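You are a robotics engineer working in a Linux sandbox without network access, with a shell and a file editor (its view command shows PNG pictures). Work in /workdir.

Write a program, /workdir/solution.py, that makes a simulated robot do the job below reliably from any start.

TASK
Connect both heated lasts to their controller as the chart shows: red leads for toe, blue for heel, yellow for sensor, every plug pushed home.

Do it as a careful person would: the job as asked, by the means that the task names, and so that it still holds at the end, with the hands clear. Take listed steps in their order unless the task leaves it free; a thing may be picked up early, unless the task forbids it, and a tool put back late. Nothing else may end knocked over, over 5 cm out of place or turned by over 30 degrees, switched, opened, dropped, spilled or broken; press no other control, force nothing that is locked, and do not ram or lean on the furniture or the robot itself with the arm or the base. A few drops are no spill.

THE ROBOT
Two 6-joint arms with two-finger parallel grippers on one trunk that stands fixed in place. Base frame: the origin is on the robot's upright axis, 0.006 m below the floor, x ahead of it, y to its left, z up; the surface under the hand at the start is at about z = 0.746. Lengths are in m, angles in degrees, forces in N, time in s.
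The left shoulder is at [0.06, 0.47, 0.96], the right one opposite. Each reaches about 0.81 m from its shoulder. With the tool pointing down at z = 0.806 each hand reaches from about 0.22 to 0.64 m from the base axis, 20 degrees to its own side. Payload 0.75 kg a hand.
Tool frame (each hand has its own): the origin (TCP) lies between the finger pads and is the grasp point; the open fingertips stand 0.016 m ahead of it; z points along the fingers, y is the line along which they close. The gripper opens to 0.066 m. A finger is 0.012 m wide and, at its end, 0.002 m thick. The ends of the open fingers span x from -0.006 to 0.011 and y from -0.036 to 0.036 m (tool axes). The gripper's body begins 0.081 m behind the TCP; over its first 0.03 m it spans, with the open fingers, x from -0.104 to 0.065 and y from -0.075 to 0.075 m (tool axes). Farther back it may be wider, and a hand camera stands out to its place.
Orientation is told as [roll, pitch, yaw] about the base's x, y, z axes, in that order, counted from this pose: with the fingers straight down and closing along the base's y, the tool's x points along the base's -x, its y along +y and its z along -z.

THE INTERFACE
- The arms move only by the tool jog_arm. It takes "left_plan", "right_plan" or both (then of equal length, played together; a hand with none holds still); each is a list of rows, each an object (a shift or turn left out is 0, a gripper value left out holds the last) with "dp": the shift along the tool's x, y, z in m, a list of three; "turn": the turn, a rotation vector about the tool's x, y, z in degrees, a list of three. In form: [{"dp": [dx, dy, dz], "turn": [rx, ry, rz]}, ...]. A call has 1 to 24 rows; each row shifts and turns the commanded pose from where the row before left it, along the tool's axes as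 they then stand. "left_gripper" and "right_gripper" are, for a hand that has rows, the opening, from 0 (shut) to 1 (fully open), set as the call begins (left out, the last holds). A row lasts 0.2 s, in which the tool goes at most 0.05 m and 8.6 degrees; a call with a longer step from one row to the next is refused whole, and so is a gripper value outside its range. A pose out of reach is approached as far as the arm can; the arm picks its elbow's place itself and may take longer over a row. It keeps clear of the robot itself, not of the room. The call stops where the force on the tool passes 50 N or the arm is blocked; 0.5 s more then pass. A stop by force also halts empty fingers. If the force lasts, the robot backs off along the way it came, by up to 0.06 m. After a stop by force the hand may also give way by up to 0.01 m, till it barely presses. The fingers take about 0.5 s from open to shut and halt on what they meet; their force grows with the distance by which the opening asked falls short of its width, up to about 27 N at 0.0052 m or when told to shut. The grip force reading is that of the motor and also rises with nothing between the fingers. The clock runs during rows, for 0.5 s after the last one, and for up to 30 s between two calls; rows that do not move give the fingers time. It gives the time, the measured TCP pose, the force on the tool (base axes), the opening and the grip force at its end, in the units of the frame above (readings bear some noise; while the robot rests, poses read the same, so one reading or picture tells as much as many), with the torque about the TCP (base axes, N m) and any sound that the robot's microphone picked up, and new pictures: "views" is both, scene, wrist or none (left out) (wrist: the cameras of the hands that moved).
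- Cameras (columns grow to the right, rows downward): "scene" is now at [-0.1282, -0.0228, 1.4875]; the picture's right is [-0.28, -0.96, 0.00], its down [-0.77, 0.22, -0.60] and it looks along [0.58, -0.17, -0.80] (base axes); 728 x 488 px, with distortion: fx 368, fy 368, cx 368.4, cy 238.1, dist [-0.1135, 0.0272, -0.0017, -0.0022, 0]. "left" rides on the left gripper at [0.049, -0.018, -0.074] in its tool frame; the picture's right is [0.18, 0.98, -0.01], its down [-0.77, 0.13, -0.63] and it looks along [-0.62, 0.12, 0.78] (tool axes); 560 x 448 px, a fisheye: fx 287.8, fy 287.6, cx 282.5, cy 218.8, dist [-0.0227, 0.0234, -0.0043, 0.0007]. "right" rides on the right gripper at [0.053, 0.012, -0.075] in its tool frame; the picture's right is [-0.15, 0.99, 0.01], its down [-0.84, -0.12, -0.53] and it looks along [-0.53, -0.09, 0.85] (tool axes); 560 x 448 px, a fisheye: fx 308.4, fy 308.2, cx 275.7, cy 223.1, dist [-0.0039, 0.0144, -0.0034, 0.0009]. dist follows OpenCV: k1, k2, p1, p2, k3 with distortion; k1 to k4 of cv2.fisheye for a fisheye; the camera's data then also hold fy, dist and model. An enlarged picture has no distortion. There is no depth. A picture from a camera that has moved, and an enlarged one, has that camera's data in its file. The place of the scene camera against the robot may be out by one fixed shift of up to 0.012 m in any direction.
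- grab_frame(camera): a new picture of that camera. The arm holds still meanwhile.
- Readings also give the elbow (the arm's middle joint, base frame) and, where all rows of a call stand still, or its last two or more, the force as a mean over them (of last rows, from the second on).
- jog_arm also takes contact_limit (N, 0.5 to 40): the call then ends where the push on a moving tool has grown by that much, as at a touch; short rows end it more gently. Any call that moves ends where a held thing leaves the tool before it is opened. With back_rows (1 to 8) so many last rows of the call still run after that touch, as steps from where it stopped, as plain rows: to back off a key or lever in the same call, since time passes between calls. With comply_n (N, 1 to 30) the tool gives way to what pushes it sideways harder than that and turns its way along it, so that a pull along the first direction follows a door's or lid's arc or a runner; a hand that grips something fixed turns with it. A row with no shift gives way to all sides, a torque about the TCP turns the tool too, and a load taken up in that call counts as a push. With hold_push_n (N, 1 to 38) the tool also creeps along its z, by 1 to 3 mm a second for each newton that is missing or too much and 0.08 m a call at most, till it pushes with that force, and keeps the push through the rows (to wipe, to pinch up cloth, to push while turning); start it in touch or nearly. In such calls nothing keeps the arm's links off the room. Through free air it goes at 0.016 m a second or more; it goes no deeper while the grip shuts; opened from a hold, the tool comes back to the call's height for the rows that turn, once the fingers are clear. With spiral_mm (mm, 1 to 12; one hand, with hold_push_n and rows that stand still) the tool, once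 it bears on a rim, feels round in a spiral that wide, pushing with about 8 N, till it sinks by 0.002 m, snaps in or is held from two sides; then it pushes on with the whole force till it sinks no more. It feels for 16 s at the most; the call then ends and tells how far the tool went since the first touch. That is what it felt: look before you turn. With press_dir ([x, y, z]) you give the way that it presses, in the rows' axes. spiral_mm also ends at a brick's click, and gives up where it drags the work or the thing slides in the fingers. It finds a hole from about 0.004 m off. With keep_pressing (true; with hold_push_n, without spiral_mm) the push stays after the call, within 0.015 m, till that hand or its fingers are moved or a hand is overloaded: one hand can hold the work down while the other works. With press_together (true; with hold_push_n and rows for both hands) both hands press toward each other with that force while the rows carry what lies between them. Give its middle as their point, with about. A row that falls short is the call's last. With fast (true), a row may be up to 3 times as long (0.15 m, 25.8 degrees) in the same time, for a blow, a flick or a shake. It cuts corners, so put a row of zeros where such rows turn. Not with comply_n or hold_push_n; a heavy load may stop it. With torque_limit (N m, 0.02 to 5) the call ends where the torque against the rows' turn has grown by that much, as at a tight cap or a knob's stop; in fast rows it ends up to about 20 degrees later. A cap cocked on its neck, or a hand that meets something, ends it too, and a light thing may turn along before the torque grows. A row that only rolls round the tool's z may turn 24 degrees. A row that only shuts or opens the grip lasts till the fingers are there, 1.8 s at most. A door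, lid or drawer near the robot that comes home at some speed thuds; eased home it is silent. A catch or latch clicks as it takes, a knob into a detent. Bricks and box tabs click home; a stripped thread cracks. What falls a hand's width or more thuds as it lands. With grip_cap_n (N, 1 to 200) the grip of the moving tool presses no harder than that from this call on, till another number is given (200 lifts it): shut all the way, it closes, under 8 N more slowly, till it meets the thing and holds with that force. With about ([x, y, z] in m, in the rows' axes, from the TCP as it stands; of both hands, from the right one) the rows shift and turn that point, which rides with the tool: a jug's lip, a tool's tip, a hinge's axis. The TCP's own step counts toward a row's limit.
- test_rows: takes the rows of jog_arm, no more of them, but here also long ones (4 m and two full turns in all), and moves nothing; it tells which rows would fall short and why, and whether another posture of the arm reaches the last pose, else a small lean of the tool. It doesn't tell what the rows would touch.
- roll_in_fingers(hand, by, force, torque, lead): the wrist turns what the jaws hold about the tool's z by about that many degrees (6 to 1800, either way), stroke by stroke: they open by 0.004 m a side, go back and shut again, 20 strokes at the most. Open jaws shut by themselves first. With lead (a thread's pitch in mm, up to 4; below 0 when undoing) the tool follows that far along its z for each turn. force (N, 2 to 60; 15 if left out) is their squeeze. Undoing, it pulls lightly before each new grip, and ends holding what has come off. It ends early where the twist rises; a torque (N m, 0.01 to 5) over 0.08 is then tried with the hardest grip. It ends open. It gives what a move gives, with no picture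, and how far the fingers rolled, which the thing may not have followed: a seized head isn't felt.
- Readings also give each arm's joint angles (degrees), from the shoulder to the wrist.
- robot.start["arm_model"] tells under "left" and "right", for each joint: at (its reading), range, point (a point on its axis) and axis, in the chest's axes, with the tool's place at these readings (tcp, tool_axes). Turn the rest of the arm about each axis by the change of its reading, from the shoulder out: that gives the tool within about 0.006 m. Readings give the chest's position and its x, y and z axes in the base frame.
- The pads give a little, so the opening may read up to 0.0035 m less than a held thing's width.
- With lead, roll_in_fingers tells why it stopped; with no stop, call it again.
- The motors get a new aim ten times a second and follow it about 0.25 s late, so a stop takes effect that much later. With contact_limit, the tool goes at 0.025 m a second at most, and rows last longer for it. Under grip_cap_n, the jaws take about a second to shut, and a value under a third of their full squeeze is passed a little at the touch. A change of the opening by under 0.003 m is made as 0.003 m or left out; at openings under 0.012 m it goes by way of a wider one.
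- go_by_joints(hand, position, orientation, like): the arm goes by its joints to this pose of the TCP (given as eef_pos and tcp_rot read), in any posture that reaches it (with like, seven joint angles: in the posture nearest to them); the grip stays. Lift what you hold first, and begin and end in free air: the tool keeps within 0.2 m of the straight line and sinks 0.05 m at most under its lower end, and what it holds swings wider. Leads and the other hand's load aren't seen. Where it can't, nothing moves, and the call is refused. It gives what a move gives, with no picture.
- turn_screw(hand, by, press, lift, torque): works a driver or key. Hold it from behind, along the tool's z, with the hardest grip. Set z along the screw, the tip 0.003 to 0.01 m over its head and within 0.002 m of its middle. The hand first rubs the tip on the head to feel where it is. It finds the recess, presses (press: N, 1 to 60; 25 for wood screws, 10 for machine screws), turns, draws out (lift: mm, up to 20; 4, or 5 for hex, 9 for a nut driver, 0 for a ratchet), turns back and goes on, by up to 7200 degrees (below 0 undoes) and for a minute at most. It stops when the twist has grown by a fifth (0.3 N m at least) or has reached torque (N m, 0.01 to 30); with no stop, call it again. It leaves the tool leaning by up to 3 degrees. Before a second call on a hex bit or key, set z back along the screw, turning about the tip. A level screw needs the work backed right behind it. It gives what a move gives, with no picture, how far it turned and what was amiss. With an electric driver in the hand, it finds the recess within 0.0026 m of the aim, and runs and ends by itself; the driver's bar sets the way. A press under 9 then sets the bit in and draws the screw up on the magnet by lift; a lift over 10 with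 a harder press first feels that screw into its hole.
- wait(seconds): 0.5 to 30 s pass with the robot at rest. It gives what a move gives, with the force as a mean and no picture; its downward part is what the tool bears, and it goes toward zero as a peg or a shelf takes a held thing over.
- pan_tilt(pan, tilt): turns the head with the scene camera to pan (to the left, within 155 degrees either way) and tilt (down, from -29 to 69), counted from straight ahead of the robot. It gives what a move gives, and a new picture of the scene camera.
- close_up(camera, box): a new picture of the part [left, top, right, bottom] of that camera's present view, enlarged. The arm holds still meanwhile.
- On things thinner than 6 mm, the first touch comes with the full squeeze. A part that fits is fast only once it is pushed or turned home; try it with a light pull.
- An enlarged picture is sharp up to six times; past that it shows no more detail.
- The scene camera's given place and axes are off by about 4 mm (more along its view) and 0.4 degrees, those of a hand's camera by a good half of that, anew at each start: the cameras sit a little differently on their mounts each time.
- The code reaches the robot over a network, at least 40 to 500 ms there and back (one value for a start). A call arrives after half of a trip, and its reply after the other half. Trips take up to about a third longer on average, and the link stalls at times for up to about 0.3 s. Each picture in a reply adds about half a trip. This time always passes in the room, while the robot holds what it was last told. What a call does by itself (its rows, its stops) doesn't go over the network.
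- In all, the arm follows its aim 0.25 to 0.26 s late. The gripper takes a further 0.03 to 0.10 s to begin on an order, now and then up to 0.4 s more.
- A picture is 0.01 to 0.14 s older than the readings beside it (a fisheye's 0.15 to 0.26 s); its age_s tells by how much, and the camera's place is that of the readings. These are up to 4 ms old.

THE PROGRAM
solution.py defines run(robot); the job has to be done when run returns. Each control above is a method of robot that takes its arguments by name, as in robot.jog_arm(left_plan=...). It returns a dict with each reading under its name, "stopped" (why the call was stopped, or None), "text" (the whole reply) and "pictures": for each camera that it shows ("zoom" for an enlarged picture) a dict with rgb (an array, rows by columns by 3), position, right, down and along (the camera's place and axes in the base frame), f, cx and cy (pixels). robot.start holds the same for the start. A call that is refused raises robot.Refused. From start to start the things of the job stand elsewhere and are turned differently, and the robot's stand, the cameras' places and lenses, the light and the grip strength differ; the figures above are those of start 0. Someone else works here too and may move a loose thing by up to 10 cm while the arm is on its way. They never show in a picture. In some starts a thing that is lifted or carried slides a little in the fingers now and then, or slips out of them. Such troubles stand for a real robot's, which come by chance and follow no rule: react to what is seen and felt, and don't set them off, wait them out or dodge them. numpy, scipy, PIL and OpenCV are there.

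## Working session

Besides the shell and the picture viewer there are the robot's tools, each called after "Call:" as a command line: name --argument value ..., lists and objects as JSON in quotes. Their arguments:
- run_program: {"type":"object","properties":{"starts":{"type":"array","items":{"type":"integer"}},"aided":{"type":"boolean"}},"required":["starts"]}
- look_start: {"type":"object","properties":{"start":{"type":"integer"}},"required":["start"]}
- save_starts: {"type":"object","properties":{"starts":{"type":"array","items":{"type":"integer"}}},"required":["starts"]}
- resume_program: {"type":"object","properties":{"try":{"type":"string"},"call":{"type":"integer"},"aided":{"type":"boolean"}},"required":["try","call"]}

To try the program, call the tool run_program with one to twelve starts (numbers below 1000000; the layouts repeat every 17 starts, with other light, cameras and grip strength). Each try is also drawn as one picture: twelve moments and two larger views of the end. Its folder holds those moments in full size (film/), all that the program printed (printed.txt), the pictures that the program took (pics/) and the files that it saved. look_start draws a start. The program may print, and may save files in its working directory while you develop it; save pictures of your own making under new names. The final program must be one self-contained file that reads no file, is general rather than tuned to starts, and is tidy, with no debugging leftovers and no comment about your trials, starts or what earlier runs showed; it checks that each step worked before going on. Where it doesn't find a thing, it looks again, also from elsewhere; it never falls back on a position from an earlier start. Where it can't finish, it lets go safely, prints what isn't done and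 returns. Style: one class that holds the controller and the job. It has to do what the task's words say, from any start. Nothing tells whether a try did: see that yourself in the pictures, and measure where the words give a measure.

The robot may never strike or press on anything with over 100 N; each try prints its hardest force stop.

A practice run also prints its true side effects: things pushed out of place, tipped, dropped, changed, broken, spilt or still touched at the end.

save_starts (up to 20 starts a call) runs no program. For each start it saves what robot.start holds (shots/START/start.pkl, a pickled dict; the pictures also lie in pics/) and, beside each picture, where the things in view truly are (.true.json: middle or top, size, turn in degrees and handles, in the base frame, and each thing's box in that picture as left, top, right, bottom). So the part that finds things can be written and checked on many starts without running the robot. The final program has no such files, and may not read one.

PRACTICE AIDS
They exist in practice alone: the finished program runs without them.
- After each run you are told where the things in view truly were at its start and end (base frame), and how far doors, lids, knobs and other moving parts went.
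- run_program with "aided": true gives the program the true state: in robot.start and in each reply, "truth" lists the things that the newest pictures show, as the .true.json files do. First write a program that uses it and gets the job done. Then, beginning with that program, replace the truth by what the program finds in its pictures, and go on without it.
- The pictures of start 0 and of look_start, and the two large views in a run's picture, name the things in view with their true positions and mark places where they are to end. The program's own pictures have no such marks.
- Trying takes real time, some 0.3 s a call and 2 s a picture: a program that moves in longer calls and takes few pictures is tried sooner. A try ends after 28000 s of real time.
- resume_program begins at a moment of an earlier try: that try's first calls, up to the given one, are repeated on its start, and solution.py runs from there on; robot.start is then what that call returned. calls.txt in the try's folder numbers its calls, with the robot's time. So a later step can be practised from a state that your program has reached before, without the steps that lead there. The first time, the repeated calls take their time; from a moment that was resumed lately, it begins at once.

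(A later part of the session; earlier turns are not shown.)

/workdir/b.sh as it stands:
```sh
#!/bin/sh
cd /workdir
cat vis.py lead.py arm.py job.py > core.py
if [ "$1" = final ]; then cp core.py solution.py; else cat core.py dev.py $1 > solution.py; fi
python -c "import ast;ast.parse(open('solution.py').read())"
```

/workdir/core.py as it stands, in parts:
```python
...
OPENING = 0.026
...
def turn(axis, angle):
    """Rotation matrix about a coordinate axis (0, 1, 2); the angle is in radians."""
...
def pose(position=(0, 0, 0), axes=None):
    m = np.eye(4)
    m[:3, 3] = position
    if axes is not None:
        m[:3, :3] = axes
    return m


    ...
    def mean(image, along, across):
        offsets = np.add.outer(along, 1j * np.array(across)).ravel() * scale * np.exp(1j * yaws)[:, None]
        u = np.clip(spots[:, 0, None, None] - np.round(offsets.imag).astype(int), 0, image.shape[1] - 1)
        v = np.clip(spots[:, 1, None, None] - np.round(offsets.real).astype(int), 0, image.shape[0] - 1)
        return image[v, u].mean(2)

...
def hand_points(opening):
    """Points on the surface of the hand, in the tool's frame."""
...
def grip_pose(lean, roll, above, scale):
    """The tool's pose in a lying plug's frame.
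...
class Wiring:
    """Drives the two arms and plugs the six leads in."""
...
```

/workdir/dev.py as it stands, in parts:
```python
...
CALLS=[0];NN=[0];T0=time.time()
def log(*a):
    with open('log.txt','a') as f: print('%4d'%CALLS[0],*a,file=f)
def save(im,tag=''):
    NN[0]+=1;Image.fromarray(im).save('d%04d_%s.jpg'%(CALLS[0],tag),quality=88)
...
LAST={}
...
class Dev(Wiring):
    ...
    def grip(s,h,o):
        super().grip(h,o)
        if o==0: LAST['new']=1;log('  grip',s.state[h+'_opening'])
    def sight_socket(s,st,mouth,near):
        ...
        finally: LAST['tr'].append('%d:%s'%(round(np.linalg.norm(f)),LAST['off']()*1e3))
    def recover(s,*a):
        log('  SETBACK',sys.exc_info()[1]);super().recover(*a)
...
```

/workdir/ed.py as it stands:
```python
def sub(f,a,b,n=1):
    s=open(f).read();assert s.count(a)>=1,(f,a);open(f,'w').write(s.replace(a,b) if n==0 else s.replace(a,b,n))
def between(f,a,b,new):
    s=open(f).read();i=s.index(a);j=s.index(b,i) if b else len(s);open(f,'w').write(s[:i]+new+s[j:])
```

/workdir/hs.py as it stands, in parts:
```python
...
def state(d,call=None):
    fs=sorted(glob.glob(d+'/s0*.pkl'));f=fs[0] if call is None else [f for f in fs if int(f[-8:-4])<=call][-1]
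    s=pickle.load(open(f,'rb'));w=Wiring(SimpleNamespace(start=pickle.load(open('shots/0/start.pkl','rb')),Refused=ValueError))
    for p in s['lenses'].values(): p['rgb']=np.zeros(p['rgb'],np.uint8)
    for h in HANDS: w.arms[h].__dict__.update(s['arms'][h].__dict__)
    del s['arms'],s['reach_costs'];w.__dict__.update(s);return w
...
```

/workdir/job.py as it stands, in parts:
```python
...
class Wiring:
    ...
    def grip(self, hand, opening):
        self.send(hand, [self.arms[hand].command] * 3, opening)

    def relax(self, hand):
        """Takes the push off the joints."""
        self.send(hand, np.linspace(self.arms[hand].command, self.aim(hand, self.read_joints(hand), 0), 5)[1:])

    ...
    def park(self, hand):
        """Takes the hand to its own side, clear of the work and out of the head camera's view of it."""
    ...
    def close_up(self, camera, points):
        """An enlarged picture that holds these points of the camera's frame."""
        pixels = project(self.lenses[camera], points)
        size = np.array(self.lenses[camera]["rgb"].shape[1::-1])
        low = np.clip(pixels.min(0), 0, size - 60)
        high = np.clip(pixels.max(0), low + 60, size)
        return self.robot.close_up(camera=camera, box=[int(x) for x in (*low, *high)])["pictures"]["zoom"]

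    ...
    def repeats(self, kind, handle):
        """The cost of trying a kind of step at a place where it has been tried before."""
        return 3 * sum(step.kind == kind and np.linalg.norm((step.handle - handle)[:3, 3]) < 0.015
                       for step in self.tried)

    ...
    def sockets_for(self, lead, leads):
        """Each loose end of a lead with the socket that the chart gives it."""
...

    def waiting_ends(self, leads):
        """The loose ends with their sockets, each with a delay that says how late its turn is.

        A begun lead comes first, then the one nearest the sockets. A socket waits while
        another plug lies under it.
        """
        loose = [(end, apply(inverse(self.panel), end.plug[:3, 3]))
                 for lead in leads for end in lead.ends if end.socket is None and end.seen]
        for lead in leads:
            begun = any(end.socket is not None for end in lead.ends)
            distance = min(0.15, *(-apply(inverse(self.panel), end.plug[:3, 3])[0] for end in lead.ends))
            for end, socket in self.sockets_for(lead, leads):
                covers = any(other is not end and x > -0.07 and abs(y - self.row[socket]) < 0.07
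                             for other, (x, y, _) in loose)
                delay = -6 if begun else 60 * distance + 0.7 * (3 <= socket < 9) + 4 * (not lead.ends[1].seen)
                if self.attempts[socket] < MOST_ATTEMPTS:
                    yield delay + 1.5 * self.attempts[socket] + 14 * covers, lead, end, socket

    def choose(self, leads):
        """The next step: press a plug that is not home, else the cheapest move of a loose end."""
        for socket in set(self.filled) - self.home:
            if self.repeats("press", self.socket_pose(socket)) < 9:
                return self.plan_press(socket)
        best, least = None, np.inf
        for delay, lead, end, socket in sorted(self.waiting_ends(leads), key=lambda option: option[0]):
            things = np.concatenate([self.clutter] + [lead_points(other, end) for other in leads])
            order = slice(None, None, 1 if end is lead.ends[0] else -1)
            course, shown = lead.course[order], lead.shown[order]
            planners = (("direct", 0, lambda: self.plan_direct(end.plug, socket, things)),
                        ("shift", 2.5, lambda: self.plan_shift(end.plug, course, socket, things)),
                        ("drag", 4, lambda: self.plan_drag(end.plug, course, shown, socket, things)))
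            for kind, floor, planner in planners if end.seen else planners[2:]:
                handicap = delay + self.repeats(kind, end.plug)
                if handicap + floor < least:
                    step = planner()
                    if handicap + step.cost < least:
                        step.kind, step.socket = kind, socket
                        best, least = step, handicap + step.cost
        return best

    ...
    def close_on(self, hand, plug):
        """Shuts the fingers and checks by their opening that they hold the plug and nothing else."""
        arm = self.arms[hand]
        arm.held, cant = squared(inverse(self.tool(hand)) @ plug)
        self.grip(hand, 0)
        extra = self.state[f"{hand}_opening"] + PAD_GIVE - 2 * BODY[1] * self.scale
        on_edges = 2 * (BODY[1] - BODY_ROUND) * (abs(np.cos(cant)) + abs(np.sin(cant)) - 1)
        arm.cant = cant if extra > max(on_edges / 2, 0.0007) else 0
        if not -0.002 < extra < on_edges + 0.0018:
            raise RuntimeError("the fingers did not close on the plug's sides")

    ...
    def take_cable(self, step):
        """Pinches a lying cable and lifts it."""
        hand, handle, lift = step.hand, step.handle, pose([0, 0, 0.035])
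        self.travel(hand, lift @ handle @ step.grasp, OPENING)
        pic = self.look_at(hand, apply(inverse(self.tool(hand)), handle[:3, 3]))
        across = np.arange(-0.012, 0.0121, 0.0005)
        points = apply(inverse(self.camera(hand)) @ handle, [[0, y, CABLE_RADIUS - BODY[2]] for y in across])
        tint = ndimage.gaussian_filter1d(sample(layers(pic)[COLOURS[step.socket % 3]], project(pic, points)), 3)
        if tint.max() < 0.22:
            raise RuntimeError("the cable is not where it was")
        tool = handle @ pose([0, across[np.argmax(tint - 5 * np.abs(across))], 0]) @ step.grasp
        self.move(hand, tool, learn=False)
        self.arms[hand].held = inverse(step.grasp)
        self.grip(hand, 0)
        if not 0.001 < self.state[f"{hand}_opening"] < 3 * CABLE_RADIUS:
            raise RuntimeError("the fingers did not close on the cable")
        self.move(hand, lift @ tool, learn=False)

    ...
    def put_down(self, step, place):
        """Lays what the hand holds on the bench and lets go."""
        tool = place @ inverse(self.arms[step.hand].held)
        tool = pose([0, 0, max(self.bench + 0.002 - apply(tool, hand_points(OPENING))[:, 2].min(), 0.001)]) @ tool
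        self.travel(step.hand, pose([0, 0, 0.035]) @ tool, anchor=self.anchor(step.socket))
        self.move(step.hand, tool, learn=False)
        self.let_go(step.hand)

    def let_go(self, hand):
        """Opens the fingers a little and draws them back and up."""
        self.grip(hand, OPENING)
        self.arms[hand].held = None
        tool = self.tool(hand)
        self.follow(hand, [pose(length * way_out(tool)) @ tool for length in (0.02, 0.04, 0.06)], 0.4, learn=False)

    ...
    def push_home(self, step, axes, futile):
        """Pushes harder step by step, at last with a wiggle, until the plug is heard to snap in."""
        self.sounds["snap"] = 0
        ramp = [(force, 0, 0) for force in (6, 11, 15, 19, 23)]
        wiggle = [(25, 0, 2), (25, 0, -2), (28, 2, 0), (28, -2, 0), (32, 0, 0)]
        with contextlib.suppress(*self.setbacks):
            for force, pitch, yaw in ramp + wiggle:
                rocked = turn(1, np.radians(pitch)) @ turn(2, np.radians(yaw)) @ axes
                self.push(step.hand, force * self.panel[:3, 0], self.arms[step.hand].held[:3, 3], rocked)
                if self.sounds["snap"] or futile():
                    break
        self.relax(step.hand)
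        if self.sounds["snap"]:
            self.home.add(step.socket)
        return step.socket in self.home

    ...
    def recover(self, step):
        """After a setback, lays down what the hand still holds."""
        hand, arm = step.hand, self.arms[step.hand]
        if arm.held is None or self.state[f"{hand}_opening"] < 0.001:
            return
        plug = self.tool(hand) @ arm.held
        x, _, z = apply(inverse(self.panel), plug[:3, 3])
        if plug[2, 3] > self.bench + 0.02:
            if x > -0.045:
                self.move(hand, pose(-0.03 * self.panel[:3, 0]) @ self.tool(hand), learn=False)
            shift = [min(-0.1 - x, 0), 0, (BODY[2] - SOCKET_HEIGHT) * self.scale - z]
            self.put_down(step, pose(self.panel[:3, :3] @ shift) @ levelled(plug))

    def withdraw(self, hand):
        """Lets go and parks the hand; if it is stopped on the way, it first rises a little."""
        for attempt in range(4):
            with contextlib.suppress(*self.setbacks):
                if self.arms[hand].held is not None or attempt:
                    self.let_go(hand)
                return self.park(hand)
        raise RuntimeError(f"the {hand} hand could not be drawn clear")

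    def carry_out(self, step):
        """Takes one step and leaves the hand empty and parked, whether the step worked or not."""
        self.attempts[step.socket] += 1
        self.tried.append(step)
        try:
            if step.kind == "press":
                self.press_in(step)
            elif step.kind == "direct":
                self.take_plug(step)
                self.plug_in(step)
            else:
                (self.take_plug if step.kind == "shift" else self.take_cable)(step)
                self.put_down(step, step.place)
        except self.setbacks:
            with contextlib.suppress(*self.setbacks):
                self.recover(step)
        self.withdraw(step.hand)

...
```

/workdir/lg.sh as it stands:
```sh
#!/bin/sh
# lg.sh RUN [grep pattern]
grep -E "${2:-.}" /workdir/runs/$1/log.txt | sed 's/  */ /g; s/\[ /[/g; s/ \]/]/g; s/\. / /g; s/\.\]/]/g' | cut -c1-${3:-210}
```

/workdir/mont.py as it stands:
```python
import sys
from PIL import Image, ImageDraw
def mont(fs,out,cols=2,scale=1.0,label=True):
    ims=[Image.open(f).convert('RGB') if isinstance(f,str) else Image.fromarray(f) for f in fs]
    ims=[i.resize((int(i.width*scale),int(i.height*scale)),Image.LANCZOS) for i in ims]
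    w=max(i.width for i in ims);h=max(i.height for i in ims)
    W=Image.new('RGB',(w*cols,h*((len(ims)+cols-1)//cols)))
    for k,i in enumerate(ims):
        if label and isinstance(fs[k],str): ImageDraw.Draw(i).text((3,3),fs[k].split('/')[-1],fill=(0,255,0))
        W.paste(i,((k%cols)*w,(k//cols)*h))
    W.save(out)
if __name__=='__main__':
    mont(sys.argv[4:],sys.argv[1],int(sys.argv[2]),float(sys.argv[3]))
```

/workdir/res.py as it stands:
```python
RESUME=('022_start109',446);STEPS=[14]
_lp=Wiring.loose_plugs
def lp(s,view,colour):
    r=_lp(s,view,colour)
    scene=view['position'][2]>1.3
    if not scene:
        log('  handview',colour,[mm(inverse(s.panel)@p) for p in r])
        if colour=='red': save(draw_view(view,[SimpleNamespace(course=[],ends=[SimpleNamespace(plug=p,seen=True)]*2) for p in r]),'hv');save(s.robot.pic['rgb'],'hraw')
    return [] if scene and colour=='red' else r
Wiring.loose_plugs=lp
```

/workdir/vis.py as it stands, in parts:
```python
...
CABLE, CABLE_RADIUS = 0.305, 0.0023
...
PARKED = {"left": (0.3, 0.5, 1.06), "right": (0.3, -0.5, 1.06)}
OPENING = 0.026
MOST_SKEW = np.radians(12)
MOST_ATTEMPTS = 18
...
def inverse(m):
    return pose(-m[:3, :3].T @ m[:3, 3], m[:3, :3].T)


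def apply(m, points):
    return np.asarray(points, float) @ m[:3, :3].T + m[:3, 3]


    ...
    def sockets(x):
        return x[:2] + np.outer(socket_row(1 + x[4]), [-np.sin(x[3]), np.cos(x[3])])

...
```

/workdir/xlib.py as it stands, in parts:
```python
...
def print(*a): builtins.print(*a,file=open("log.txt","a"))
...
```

Call:
resume_program --try "027_start226" --call 426

```text
start 226: the program ran to its end; ended at 1078 s after 3 calls; force stops 0; side effects: wj left sensor lead is still touched; picture: runs/028_start226/film.png
truly, at the start (base frame, m): red lead middle [0.439, 0.081, 0.74]; red plug middle [0.466, 0.251, 0.742], turned -165.0 degrees; red plug middle [0.441, -0.092, 0.742], turned -4.0 degrees; blue lead middle [0.395, 0.211, 0.74]; blue plug middle [0.257, 0.303, 0.742], turned -82.0 degrees; blue plug middle [0.482, 0.066, 0.742], turned -72.0 degrees; yellow lead middle [0.506, 0.079, 0.738]; yellow plug middle [0.494, 0.254, 0.742], turned -12.0 degrees; yellow plug middle [0.523, -0.088, 0.742], turned -136.0 degrees; red lead middle [0.538, -0.295, 0.738]; red plug middle [0.522, -0.121, 0.742], turned -71.0 degrees; red plug middle [0.571, -0.465, 0.742], turned -106.0 degrees; blue lead middle [0.407, -0.224, 0.738]; blue plug middle [0.341, -0.063, 0.742], turned -20.0 degrees; blue plug middle [0.5, -0.367, 0.742], turned -76.0 degrees; yellow lead middle [0.497, -0.289, 0.739]
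truly, at the end (base frame, m): red lead middle [0.43, 0.119, 0.764]; red plug middle [0.495, 0.226, 0.777], turned 20.0 degrees; red plug middle [0.527, 0.033, 0.777], turned 155.0 degrees; blue lead middle [0.453, 0.084, 0.761]; blue plug middle [0.503, 0.181, 0.777], turned -81.0 degrees; blue plug middle [0.535, -0.012, 0.777], turned 99.0 degrees; yellow lead middle [0.437, -0.017, 0.782]; yellow plug middle [0.436, 0.122, 0.748], turned -159.0 degrees; yellow plug middle [0.544, -0.056, 0.777], turned 41.0 degrees; red lead middle [0.485, -0.211, 0.766]; red plug middle [0.55, -0.102, 0.778], turned 161.0 degrees; red plug middle [0.581, -0.295, 0.777], turned -114.0 degrees; blue lead middle [0.407, -0.224, 0.738]; blue plug middle [0.341, -0.063, 0.742], turned -16.0 degrees; blue plug middle [0.5, -0.367, 0.742], turned -42.0 degrees; yellow lead middle [0.5, -0.3, 0.762]
0.0262 [0.3883, -0.0478, 0.8115] [8.2, 9.9, -4.7]
```

```bash
cd /workdir && ./b.sh final; python mont.py v/m.png 3 0.9 runs/028_start226/a.png runs/028_start226/b.png runs/028_start226/c.png
```

```text
(no output)
```

View /workdir/v/m.png

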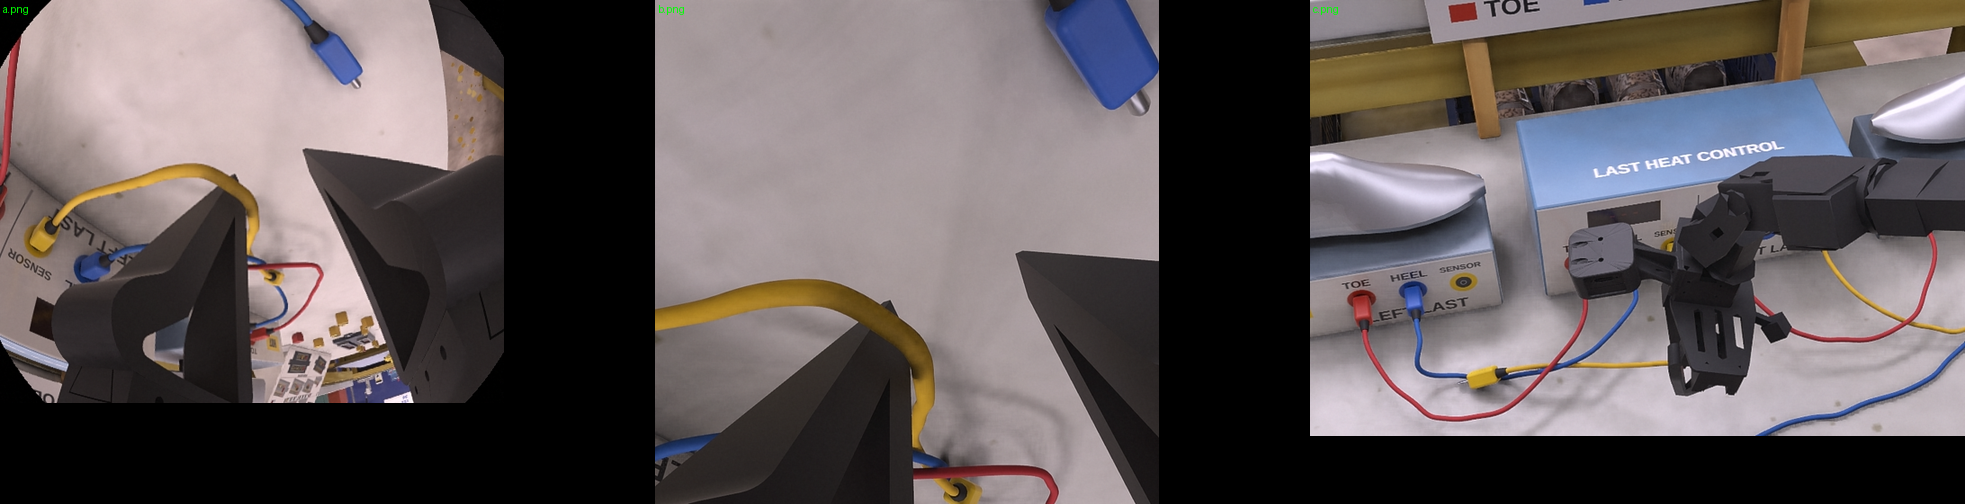

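```bash
cd /workdir; python - <<'E'
from ed import *
sub('job.py','''                    break
        self.relax(step.hand)
''','''                    break
            self.relax(step.hand)
''')
sub('job.py','''        self.grip(hand, 0)
        if not 0.001 < self.state[f"{hand}_opening"] < 3 * CABLE_RADIUS:''','''        self.grip(hand, PINCH)
        if not PINCH + 0.0003 < self.state[f"{hand}_opening"] < 3 * CABLE_RADIUS:''')
sub('job.py','"""Pinches a lying cable and lifts it."""','"""Pinches a lying cable, so lightly that the fingertips do not bite into it, and lifts it."""')
sub('job.py','''self.state[f"{hand}_opening"] < 0.001:''','''self.state[f"{hand}_opening"] < PINCH + 0.0003:''')
sub('vis.py','OPENING = 0.026\n','OPENING, PINCH = 0.026, 0.003\n')
between('job.py','    def waiting_ends(self, leads):','    def choose(self, leads):','''    def waiting_ends(self, leads):
        """The loose ends with their sockets, each with a delay for moving it and a further one for plugging it in.

        A begun lead comes first, then the one nearest the sockets. A socket waits while another
        plug lies under it, since that plug could no longer be reached.
        """
        places = [(end, apply(inverse(self.panel), end.plug[:3, 3]))
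                  for lead in leads for end in lead.ends if end.socket is None and end.seen]
        under = [(end, y) for end, (x, y, _) in places if x > -0.07]
        for lead in leads:
            depths = np.minimum(-apply(inverse(self.panel), lead.course)[:, 0], 0.15)
            nearest = min(0.15, *(-apply(inverse(self.panel), end.plug[:3, 3])[0] for end in lead.ends))
            begun = any(end.socket is not None for end in lead.ends)
            for end, socket in self.sockets_for(lead, leads):
                delay = 50 * (nearest + depths.mean()) + 0.7 * (3 <= socket < 9) + 4 * (not lead.ends[1].seen)
                delay = (-6 if begun else delay) + 1.5 * self.attempts[socket]
                wait = 24 * any(other is not end and abs(y - self.row[socket]) < 0.07 for other, y in under)
                if not any(other is end for other, _ in under):
                    delay, wait = delay + wait, 0
                if self.attempts[socket] < MOST_ATTEMPTS:
                    yield delay, wait, lead, end, socket

''')
sub('job.py','for delay, lead, end, socket in sorted(','for delay, wait, lead, end, socket in sorted(')
sub('job.py','handicap = delay + self.repeats(kind, end.plug)','handicap = delay + wait * (kind == "direct") + self.repeats(kind, end.plug)')
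sub('dev.py',"if o==0: LAST['new']=1;log('  grip',s.state[h+'_opening'])","if o<.005: LAST['new']=1;log('  grip',s.state[h+'_opening'],s.state[h+'_grasp_force'])")
sub('dev.py',"    def recover(s,*a):","    def let_go(s,h):\n        if s.state[h+'_opening']<.008: log('  letgo',s.state[h+'_opening'],s.state[h+'_grasp_force'])\n        super().let_go(h)\n    def recover(s,*a):")
E
ls runs/027_start226/s04*.pkl; echo "RESUME=('027_start226',413);STEPS=[7]" > res.py; ./b.sh res.py
```

```text
runs/027_start226/s0413.pkl
```

Call:
resume_program --try "027_start226" --call 413

```text
start 226: the program ran to its end; ended at 1091 s after 20 calls; force stops 4, the hardest at 66 N; side effects: wj left sensor lead is still touched; picture: runs/029_start226/film.png
truly, at the start (base frame, m): red lead middle [0.439, 0.081, 0.74]; red plug middle [0.466, 0.251, 0.742], turned -165.0 degrees; red plug middle [0.441, -0.092, 0.742], turned -4.0 degrees; blue lead middle [0.395, 0.211, 0.74]; blue plug middle [0.257, 0.303, 0.742], turned -82.0 degrees; blue plug middle [0.482, 0.066, 0.742], turned -72.0 degrees; yellow lead middle [0.506, 0.079, 0.738]; yellow plug middle [0.494, 0.254, 0.742], turned -12.0 degrees; yellow plug middle [0.523, -0.088, 0.742], turned -136.0 degrees; red lead middle [0.538, -0.295, 0.738]; red plug middle [0.522, -0.121, 0.742], turned -71.0 degrees; red plug middle [0.571, -0.465, 0.742], turned -106.0 degrees; blue lead middle [0.407, -0.224, 0.738]; blue plug middle [0.341, -0.063, 0.742], turned -20.0 degrees; blue plug middle [0.5, -0.367, 0.742], turned -76.0 degrees; yellow lead middle [0.497, -0.289, 0.739]
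truly, at the end (base frame, m): red lead middle [0.43, 0.12, 0.771]; red plug middle [0.495, 0.226, 0.777], turned 21.0 degrees; red plug middle [0.527, 0.033, 0.777], turned 138.0 degrees; blue lead middle [0.45, 0.061, 0.781]; blue plug middle [0.503, 0.181, 0.777], turned -81.0 degrees; blue plug middle [0.535, -0.012, 0.777], turned 97.0 degrees; yellow lead middle [0.451, -0.067, 0.823]; yellow plug middle [0.417, 0.055, 0.787], turned -152.0 degrees; yellow plug middle [0.544, -0.057, 0.778], turned 66.0 degrees; red lead middle [0.485, -0.211, 0.766]; red plug middle [0.55, -0.102, 0.778], turned 161.0 degrees; red plug middle [0.581, -0.295, 0.777], turned -114.0 degrees; blue lead middle [0.407, -0.224, 0.738]; blue plug middle [0.341, -0.063, 0.742], turned -16.0 degrees; blue plug middle [0.5, -0.367, 0.742], turned -42.0 degrees; yellow lead middle [0.5, -0.3, 0.762]
Stopped: the right hand could not be drawn clear.
Not done: the yellow plug for the left last is not in.
Not done: the blue plug for the controller's right side is not in.
Not done: the blue plug for the right last is not in.
```

```bash
cd /workdir && ./lg.sh 029_start226 "STEP|SETBACK|END|Error|PUSH|grip|letgo|!! [a-z_]* [^N]|pop" 170
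```

```text
 416 STEP right yellow 2 cost 6.2 at [-100.4 105.8 -32.6] [0 0 47.8] grasp [-15 0 -0] z9 SHIFT-drag [-160 65.8 -32.6] [0 0 79.7]
 421 grip 0.0038 3.7
 424 letgo 0.0038 3.0
 427 !! jog_arm stopped in row 7 (right hand): the force on the tool passed its limit at 66 N (the readings are from after the stop); the commanded pose is now the measur
 429 !! jog_arm stopped in row 8 (right hand): the force on the tool passed its limit at 50 N (the readings are from after the stop); the commanded pose is now the measur
 431 !! jog_arm stopped in row 8 (right hand): the force on the tool passed its limit at 50 N (the readings are from after the stop); the commanded pose is now the measur
 433 !! jog_arm stopped in row 8 (right hand): the force on the tool passed its limit at 50 N (the readings are from after the stop); the commanded pose is now the measur
 433 END 9 missing [2, 7, 10] steps 17 t=984
```

```bash
cd /workdir && python - <<'E'
from ed import *
sub('job.py','''        """Lays what the hand holds on the bench and lets go."""
        tool = place @ inverse(self.arms[step.hand].held)
        tool = pose([0, 0, max(self.bench + 0.002 - apply(tool, hand_points(OPENING))[:, 2].min(), 0.001)]) @ tool
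''','''        """Lays what the hand holds on the bench and lets go; the fingertips stay too high to nip a cable."""
        tool = place @ inverse(self.arms[step.hand].held)
        lowest = self.bench + (0.012 if step.kind == "drag" else 0.006)
        tool = pose([0, 0, max(lowest - apply(tool, hand_points(OPENING))[:, 2].min(), 0.001)]) @ tool
''')
E
cat > res.py <<'E'
RESUME=('027_start226',413);STEPS=[7]
_g=Dev.grip
def g(s,h,o):
    if s.tried[-1].kind=='drag': save(s.robot.r.close_up(camera=h,box=[150,80,400,280])['pictures']['zoom']['rgb'],'x')
    _g(s,h,o)
    if s.tried[-1].kind=='drag': save(s.robot.r.close_up(camera=h,box=[150,80,400,280])['pictures']['zoom']['rgb'],'x')
Dev.grip=g
E
./b.sh res.py
```

```text
(no output)
```

Call:
resume_program --try "027_start226" --call 413

```text
start 226: the program ran to its end; ended at 1376 s after 140 calls; force stops 0; side effects: none; picture: runs/030_start226/film.png
truly, at the start (base frame, m): red lead middle [0.439, 0.081, 0.74]; red plug middle [0.466, 0.251, 0.742], turned -165.0 degrees; red plug middle [0.441, -0.092, 0.742], turned -4.0 degrees; blue lead middle [0.395, 0.211, 0.74]; blue plug middle [0.257, 0.303, 0.742], turned -82.0 degrees; blue plug middle [0.482, 0.066, 0.742], turned -72.0 degrees; yellow lead middle [0.506, 0.079, 0.738]; yellow plug middle [0.494, 0.254, 0.742], turned -12.0 degrees; yellow plug middle [0.523, -0.088, 0.742], turned -136.0 degrees; red lead middle [0.538, -0.295, 0.738]; red plug middle [0.522, -0.121, 0.742], turned -71.0 degrees; red plug middle [0.571, -0.465, 0.742], turned -106.0 degrees; blue lead middle [0.407, -0.224, 0.738]; blue plug middle [0.341, -0.063, 0.742], turned -20.0 degrees; blue plug middle [0.5, -0.367, 0.742], turned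 -76.0 degrees; yellow lead middle [0.497, -0.289, 0.739]
truly, at the end (base frame, m): red lead middle [0.43, 0.119, 0.765]; red plug middle [0.495, 0.226, 0.777], turned 21.0 degrees; red plug middle [0.527, 0.033, 0.777], turned 145.0 degrees; blue lead middle [0.453, 0.082, 0.76]; blue plug middle [0.503, 0.181, 0.777], turned -81.0 degrees; blue plug middle [0.535, -0.012, 0.777], turned 100.0 degrees; yellow lead middle [0.445, -0.039, 0.76]; yellow plug middle [0.435, 0.099, 0.748], turned -146.0 degrees; yellow plug middle [0.544, -0.057, 0.777], turned 116.0 degrees; red lead middle [0.485, -0.211, 0.764]; red plug middle [0.55, -0.102, 0.778], turned 129.0 degrees; red plug middle [0.581, -0.295, 0.777], turned -115.0 degrees; blue lead middle [0.492, -0.254, 0.765]; blue plug middle [0.557, -0.146, 0.777], turned 12.0 degrees; blue plug middle [0.588, -0.34, 0.777], turned -82.0 degrees; yellow lead middle [0.501, -0.3, 0.761]
```

```bash
cd /workdir && ./lg.sh 030_start226 "STEP|SETBACK|END|Error|PUSH|grip|letgo|!! [a-z_]* [^N]|pop" 150; python mont.py v/m.png 4 0.7 $(ls runs/030_start226/*_x.jpg | head -4)
```

```text
 416 STEP right yellow 2 cost 6.3 at [-116.5 72.3 -32.6] [0 0 107] grasp [-15 0 -0] z9 SHIFT-drag [-125 32.3 -32.6] [0 0 89.5]
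 421 grip 0.0034 5.3
 424 letgo 0.0034 4.4
 431 STEP right yellow 2 cost 6.5 at [-97.3 75.9 -32.6] [0 0 68.3] grasp [-15 0 -0] z9 SHIFT-drag [-160 35.9 -32.6] [0 0 63.7]
 436 !! jog_arm stopped in row 2 (right hand): the held thing left the tool; the commanded pose is now the measured one ['stopped in row 2 (right hand
 436 SETBACK stopped in row 2 (right hand): the held thing left the tool; the commanded pose is now the measured one
 436 letgo 0.0042 5.3
 444 STEP right yellow 2 cost 6.7 at [-104.1 60.6 -32.6] [0 0 63.1] grasp [-15 0 -0] z9 SHIFT-drag [-160 20.6 -32.6] [0 0 65.8]
 447 SETBACK the cable is not where it was
 453 STEP right yellow 2 cost 6.9 at [-113.3 44.7 -32.6] [0 0 72.4] grasp [-15 0 -0] z9 SHIFT-drag [-125 4.7 -32.6] [0 0 75.4]
 458 grip 0.0038 4.6
 459 !! jog_arm stopped in row 7 (right hand): the held thing left the tool; the commanded pose is now the measured one ['stopped in row 7 (right hand
 459 SETBACK stopped in row 7 (right hand): the held thing left the tool; the commanded pose is now the measured one
 459 letgo 0.003 1.6
 466 STEP right blue 7 cost 0.2 at [-214.3 47.7 -32.6] [0 0 102.1] grasp [-35 0 -0] z11 
 473 grip 0.0129 33.3
 488 PUSH True [2.6 -0.2 -0.2] 6:[4.2 -0.1 -0.1] 11:[6.1 -0.1 -0.4] 15:[9.2 -0.3 -0.1] end [9.1 -0.1 -0]
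 495 STEP right blue 10 cost 1.0 at [-122.1 -292.4 -32.6] [0 0 -46.8] grasp [-40 0 -0] z11 
 501 grip 0.0129 32.9
 516 PUSH True [2 0.7 -0.3] 6:[3.7 0.7 -0.2] 11:[6.1 0.6 -0.2] 15:[8.5 0.4 -0.4] end [8.3 0.5 -0.3]
 523 STEP right yellow 2 cost 8.5 at [-80.2 94.3 -32.6] [0 0 64] grasp [-42 0 -0] z8 SHIFT-drag [-160 14.3 -32.6] [0 0 67.8]
 528 grip 0.0038 6.4
 531 letgo 0.0038 6.1
 538 END 11 missing [2] steps 23 t=376
```

View /workdir/v/m.png

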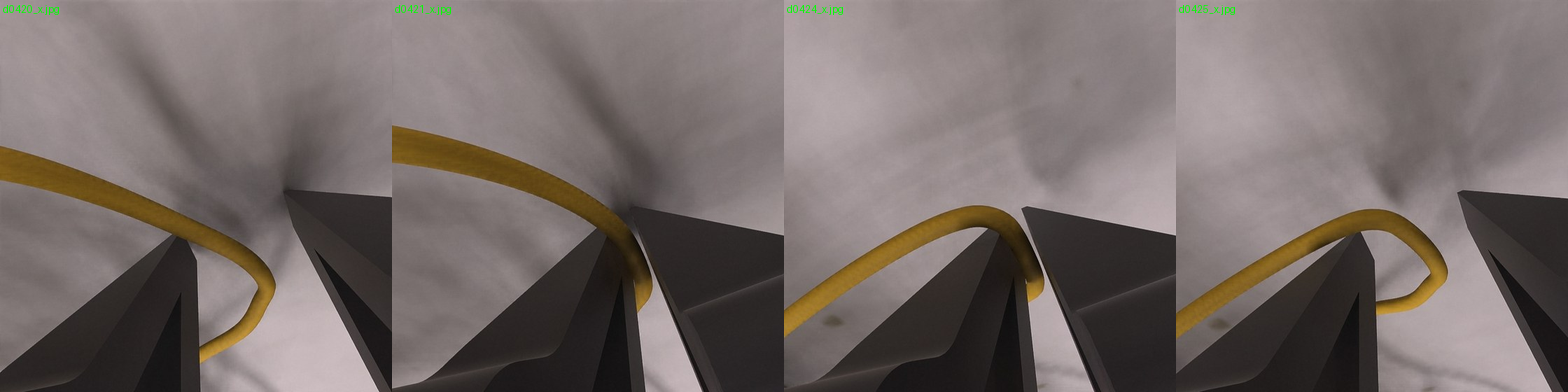

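```bash
cd /workdir && cat > res.py <<'E'
RESUME=('027_start226',413);STEPS=[1]
_s=Wiring.send
def sd(s,h,*a,**k):
    try: _s(s,h,*a,**k)
    finally: save(s.robot.r.close_up(camera=h,box=[180,100,360,260])['pictures']['zoom']['rgb'],'x')
Wiring.send=sd
_c=Wiring.choose
def c(s,L):
    P=lambda x,y,a:s.panel@pose([x,y,-.0326],turn(2,np.radians(a)))
    return SimpleNamespace(cost=0,hand='right',kind='drag',socket=2,handle=P(-.1004,.1062,48),place=P(-.16,.066,79.7),grasp=grip_pose(np.radians(15),0,-.001,s.scale))
Wiring.choose=c
Wiring.withdraw=lambda s,h:None
E
./b.sh res.py
```

```text
(no output)
```

Call:
resume_program --try "027_start226" --call 413

```text
start 226: the program ran to its end; ended at 1083 s after 25 calls; force stops 0; side effects: wj left sensor lead is still touched; picture: runs/031_start226/film.png
truly, at the start (base frame, m): red lead middle [0.439, 0.081, 0.74]; red plug middle [0.466, 0.251, 0.742], turned -165.0 degrees; red plug middle [0.441, -0.092, 0.742], turned -4.0 degrees; blue lead middle [0.395, 0.211, 0.74]; blue plug middle [0.257, 0.303, 0.742], turned -82.0 degrees; blue plug middle [0.482, 0.066, 0.742], turned -72.0 degrees; yellow lead middle [0.506, 0.079, 0.738]; yellow plug middle [0.494, 0.254, 0.742], turned -12.0 degrees; yellow plug middle [0.523, -0.088, 0.742], turned -136.0 degrees; red lead middle [0.538, -0.295, 0.738]; red plug middle [0.522, -0.121, 0.742], turned -71.0 degrees; red plug middle [0.571, -0.465, 0.742], turned -106.0 degrees; blue lead middle [0.407, -0.224, 0.738]; blue plug middle [0.341, -0.063, 0.742], turned -20.0 degrees; blue plug middle [0.5, -0.367, 0.742], turned -76.0 degrees; yellow lead middle [0.497, -0.289, 0.739]
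truly, at the end (base frame, m): red lead middle [0.43, 0.119, 0.764]; red plug middle [0.495, 0.226, 0.777], turned 20.0 degrees; red plug middle [0.527, 0.033, 0.777], turned 156.0 degrees; blue lead middle [0.452, 0.083, 0.762]; blue plug middle [0.503, 0.181, 0.777], turned -81.0 degrees; blue plug middle [0.535, -0.012, 0.777], turned 99.0 degrees; yellow lead middle [0.437, -0.018, 0.784]; yellow plug middle [0.434, 0.119, 0.748], turned -153.0 degrees; yellow plug middle [0.544, -0.057, 0.778], turned 40.0 degrees; red lead middle [0.485, -0.211, 0.766]; red plug middle [0.55, -0.102, 0.778], turned 161.0 degrees; red plug middle [0.581, -0.295, 0.777], turned -114.0 degrees; blue lead middle [0.407, -0.224, 0.738]; blue plug middle [0.341, -0.063, 0.742], turned -16.0 degrees; blue plug middle [0.5, -0.367, 0.742], turned -42.0 degrees; yellow lead middle [0.5, -0.3, 0.762]
```

```bash
cd /workdir && python mont.py v/m.png 4 0.6 $(ls runs/031_start226/*_x.jpg | tail -8)
```

```text
(no output)
```

View /workdir/v/m.png

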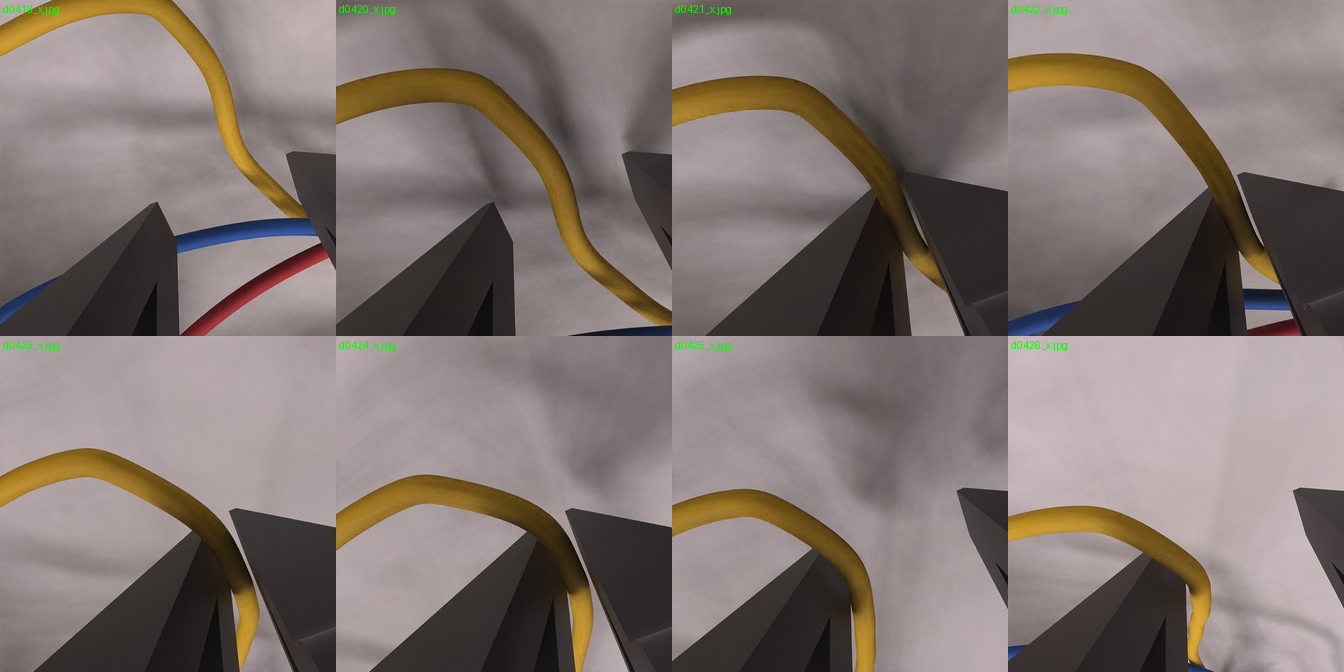

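```bash
cd /workdir && cp res.py v/res_forced.py; cat > solution.py <<'E'
from PIL import Image
import numpy as np
def run(robot):
    n=[0]
    def shot(t,r):
        n[0]+=1
        p=robot.close_up(camera='right',box=[150,80,390,280])['pictures']['zoom']
        Image.fromarray(p['rgb']).save('x%02d_%s.jpg'%(n[0],t))
        print(t,r['right_eef_pos'],r['right_force'],r['right_opening'],(r['stopped'] or '')[:70])
    Z=[{'dp':[0,0,0]}]*3
    J=lambda rows,**k:robot.jog_arm(right_plan=rows,**k)
    shot('shut',J(Z,right_gripper=0))
    shot('open',J(Z,right_gripper=.4))
    shot('shake',J([{'dp':[0,0,.03]},{'dp':[0,0,-.06]},{'dp':[0,0,0]},{'dp':[0,0,.06]},{'dp':[0,0,0]},{'dp':[0,0,-.03]}],fast=True))
    shot('pull10',J([{'dp':[0,0,-.005]}]*24,contact_limit=12))
    shot('wait',robot.wait(seconds=10))
    shot('pull20',J([{'dp':[0,0,-.004]}]*12,contact_limit=12))
    shot('wait',robot.wait(seconds=10))
    shot('roll',J([{'turn':[0,0,8]}]*6+[{'turn':[0,0,-8]}]*12+[{'turn':[0,0,8]}]*6))
E
```

```text
(no output)
```

Call:
resume_program --try "027_start226" --call 426

```text
start 226: the program ran to its end; ended at 1125 s after 16 calls; force stops 0; side effects: none; picture: runs/032_start226/film.png
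truly, at the start (base frame, m): red lead middle [0.439, 0.081, 0.74]; red plug middle [0.466, 0.251, 0.742], turned -165.0 degrees; red plug middle [0.441, -0.092, 0.742], turned -4.0 degrees; blue lead middle [0.395, 0.211, 0.74]; blue plug middle [0.257, 0.303, 0.742], turned -82.0 degrees; blue plug middle [0.482, 0.066, 0.742], turned -72.0 degrees; yellow lead middle [0.506, 0.079, 0.738]; yellow plug middle [0.494, 0.254, 0.742], turned -12.0 degrees; yellow plug middle [0.523, -0.088, 0.742], turned -136.0 degrees; red lead middle [0.538, -0.295, 0.738]; red plug middle [0.522, -0.121, 0.742], turned -71.0 degrees; red plug middle [0.571, -0.465, 0.742], turned -106.0 degrees; blue lead middle [0.407, -0.224, 0.738]; blue plug middle [0.341, -0.063, 0.742], turned -20.0 degrees; blue plug middle [0.5, -0.367, 0.742], turned -76.0 degrees; yellow lead middle [0.497, -0.289, 0.739]
truly, at the end (base frame, m): red lead middle [0.431, 0.119, 0.762]; red plug middle [0.495, 0.226, 0.777], turned 20.0 degrees; red plug middle [0.527, 0.033, 0.777], turned 156.0 degrees; blue lead middle [0.458, 0.09, 0.76]; blue plug middle [0.503, 0.181, 0.777], turned -82.0 degrees; blue plug middle [0.535, -0.012, 0.777], turned 99.0 degrees; yellow lead middle [0.444, -0.015, 0.758]; yellow plug middle [0.444, 0.127, 0.748], turned -159.0 degrees; yellow plug middle [0.544, -0.056, 0.778], turned 13.0 degrees; red lead middle [0.485, -0.211, 0.766]; red plug middle [0.55, -0.102, 0.778], turned 161.0 degrees; red plug middle [0.581, -0.295, 0.777], turned -114.0 degrees; blue lead middle [0.407, -0.224, 0.738]; blue plug middle [0.341, -0.063, 0.742], turned -16.0 degrees; blue plug middle [0.5, -0.367, 0.742], turned -42.0 degrees; yellow lead middle [0.5, -0.3, 0.762]
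shut [0.3939, -0.0517, 0.8127] [10.7, 10.3, 0.5] 0.0027 
open [0.3898, -0.0506, 0.8125] [5.6, 4.7, -4.6] 0.0266 
shake [0.3849, -0.0485, 0.8124] [8.7, 10.1, -4.1] 0.0266 
pull10 [0.3843, -0.0827, 0.9228] [0.5, -0.4, -5.4] 0.0266 
wait [0.3842, -0.0829, 0.9236] [0.1, 0.4, -5.9] 0.0266 
pull20 [0.384, -0.0945, 0.9701] [0.1, 1.2, -5.0] 0.0266 
wait [0.384, -0.0945, 0.9701] [-0.4, 1.0, -5.4] 0.0266 
roll [0.386, -0.095, 0.9739] [6.9, 7.5, -1.1] 0.0266
```

```bash
cd /workdir && ./b.sh final; python mont.py v/m.png 4 0.5 $(ls runs/032_start226/x*.jpg)
```

```text
(no output)
```

View /workdir/v/m.png

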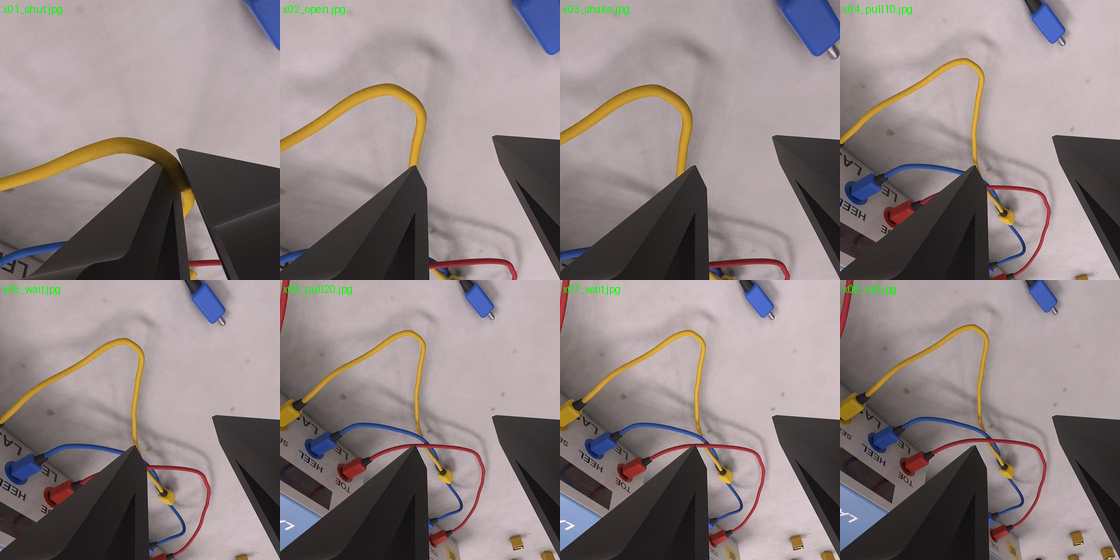

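```bash
cd /workdir; python - <<'E'
from ed import *
sub('job.py','''        """Lays what the hand holds on the bench and lets go; the fingertips stay too high to nip a cable."""
        tool = place @ inverse(self.arms[step.hand].held)
        lowest = self.bench + (0.012 if step.kind == "drag" else 0.006)
        tool = pose([0, 0, max(lowest - apply(tool, hand_points(OPENING))[:, 2].min(), 0.001)]) @ tool
''','''        """Lays what the hand holds on the bench and lets go."""
        tool = place @ inverse(self.arms[step.hand].held)
        tool = pose([0, 0, max(self.bench + 0.002 - apply(tool, hand_points(OPENING))[:, 2].min(), 0.001)]) @ tool
''')
sub('job.py','''        self.grip(hand, PINCH)
        if not PINCH + 0.0003 < self.state''','''        self.grip(hand, 0)
        if not SHUT < self.state''')
sub('job.py','"""Pinches a lying cable, so lightly that the fingertips do not bite into it, and lifts it."""','"""Pinches a lying cable and lifts it."""')
sub('job.py','< PINCH + 0.0003:','< SHUT:')
sub('vis.py','OPENING, PINCH = 0.026, 0.003\n','OPENING, SHUT = 0.026, 0.001\n')
between('job.py','    def withdraw(self, hand):','    def carry_out','''    def shed(self, hand):
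        """Shuts and opens the raised fingers until they shut on nothing, since a cable may cling to one."""
        for _ in range(10):
            with contextlib.suppress(*self.setbacks):
                self.grip(hand, 0)
                empty = self.state[f"{hand}_opening"] < SHUT
                self.grip(hand, OPENING)
                if empty:
                    return

    def withdraw(self, hand, from_cable=False):
        """Lets go and parks the hand; if it is stopped on the way, it frees its fingers and rises a little."""
        for attempt in range(4):
            with contextlib.suppress(*self.setbacks):
                if attempt:
                    self.shed(hand)
                if self.arms[hand].held is not None or attempt:
                    self.let_go(hand)
                if from_cable:
                    self.shed(hand)
                return self.park(hand)
        raise RuntimeError(f"the {hand} hand could not be drawn clear")

''')
sub('job.py','''                self.recover(step)
        self.withdraw(step.hand)''','''                self.recover(step)
        self.withdraw(step.hand, from_cable=step.kind == "drag")''')
sub('dev.py',"    def let_go(s,h):\n        if s.state[h+'_opening']<.008: log('  letgo',s.state[h+'_opening'],s.state[h+'_grasp_force'])\n        super().let_go(h)\n","    def shed(s,h):\n        c=CALLS[0];super().shed(h)\n        if CALLS[0]-c>2: log('  !! SHED',CALLS[0]-c)\n")
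E
cat > res.py <<'E'
RESUME=('027_start226',413);STEPS=[12]
_c=Wiring.choose
def c(s,L):
    if STEPS[0]<11: return _c(s,L)
    P=lambda x,y,a:s.panel@pose([x,y,-.0326],turn(2,np.radians(a)))
    return SimpleNamespace(cost=0,hand='right',kind='drag',socket=2,handle=P(-.1004,.1062,48),place=P(-.16,.066,79.7),grasp=grip_pose(np.radians(15),0,-.001,s.scale))
Wiring.choose=c
E
./b.sh res.py
```

```text
(no output)
```

Call:
resume_program --try "027_start226" --call 413

```text
start 226: the program ran to its end; ended at 1463 s after 167 calls; force stops 0; side effects: none; picture: runs/033_start226/film.png
truly, at the start (base frame, m): red lead middle [0.439, 0.081, 0.74]; red plug middle [0.466, 0.251, 0.742], turned -165.0 degrees; red plug middle [0.441, -0.092, 0.742], turned -4.0 degrees; blue lead middle [0.395, 0.211, 0.74]; blue plug middle [0.257, 0.303, 0.742], turned -82.0 degrees; blue plug middle [0.482, 0.066, 0.742], turned -72.0 degrees; yellow lead middle [0.506, 0.079, 0.738]; yellow plug middle [0.494, 0.254, 0.742], turned -12.0 degrees; yellow plug middle [0.523, -0.088, 0.742], turned -136.0 degrees; red lead middle [0.538, -0.295, 0.738]; red plug middle [0.522, -0.121, 0.742], turned -71.0 degrees; red plug middle [0.571, -0.465, 0.742], turned -106.0 degrees; blue lead middle [0.407, -0.224, 0.738]; blue plug middle [0.341, -0.063, 0.742], turned -20.0 degrees; blue plug middle [0.5, -0.367, 0.742], turned -76.0 degrees; yellow lead middle [0.497, -0.289, 0.739]
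truly, at the end (base frame, m): red lead middle [0.43, 0.117, 0.766]; red plug middle [0.495, 0.225, 0.777], turned 25.0 degrees; red plug middle [0.527, 0.033, 0.777], turned 142.0 degrees; blue lead middle [0.454, 0.087, 0.762]; blue plug middle [0.503, 0.181, 0.777], turned -82.0 degrees; blue plug middle [0.535, -0.012, 0.777], turned 99.0 degrees; yellow lead middle [0.464, 0.021, 0.767]; yellow plug middle [0.512, 0.137, 0.777], turned -78.0 degrees; yellow plug middle [0.544, -0.056, 0.777], turned 147.0 degrees; red lead middle [0.485, -0.211, 0.764]; red plug middle [0.55, -0.102, 0.778], turned 137.0 degrees; red plug middle [0.581, -0.295, 0.777], turned -115.0 degrees; blue lead middle [0.492, -0.253, 0.765]; blue plug middle [0.557, -0.146, 0.777], turned 14.0 degrees; blue plug middle [0.588, -0.34, 0.777], turned -82.0 degrees; yellow lead middle [0.501, -0.3, 0.761]
All twelve plugs are home.
```

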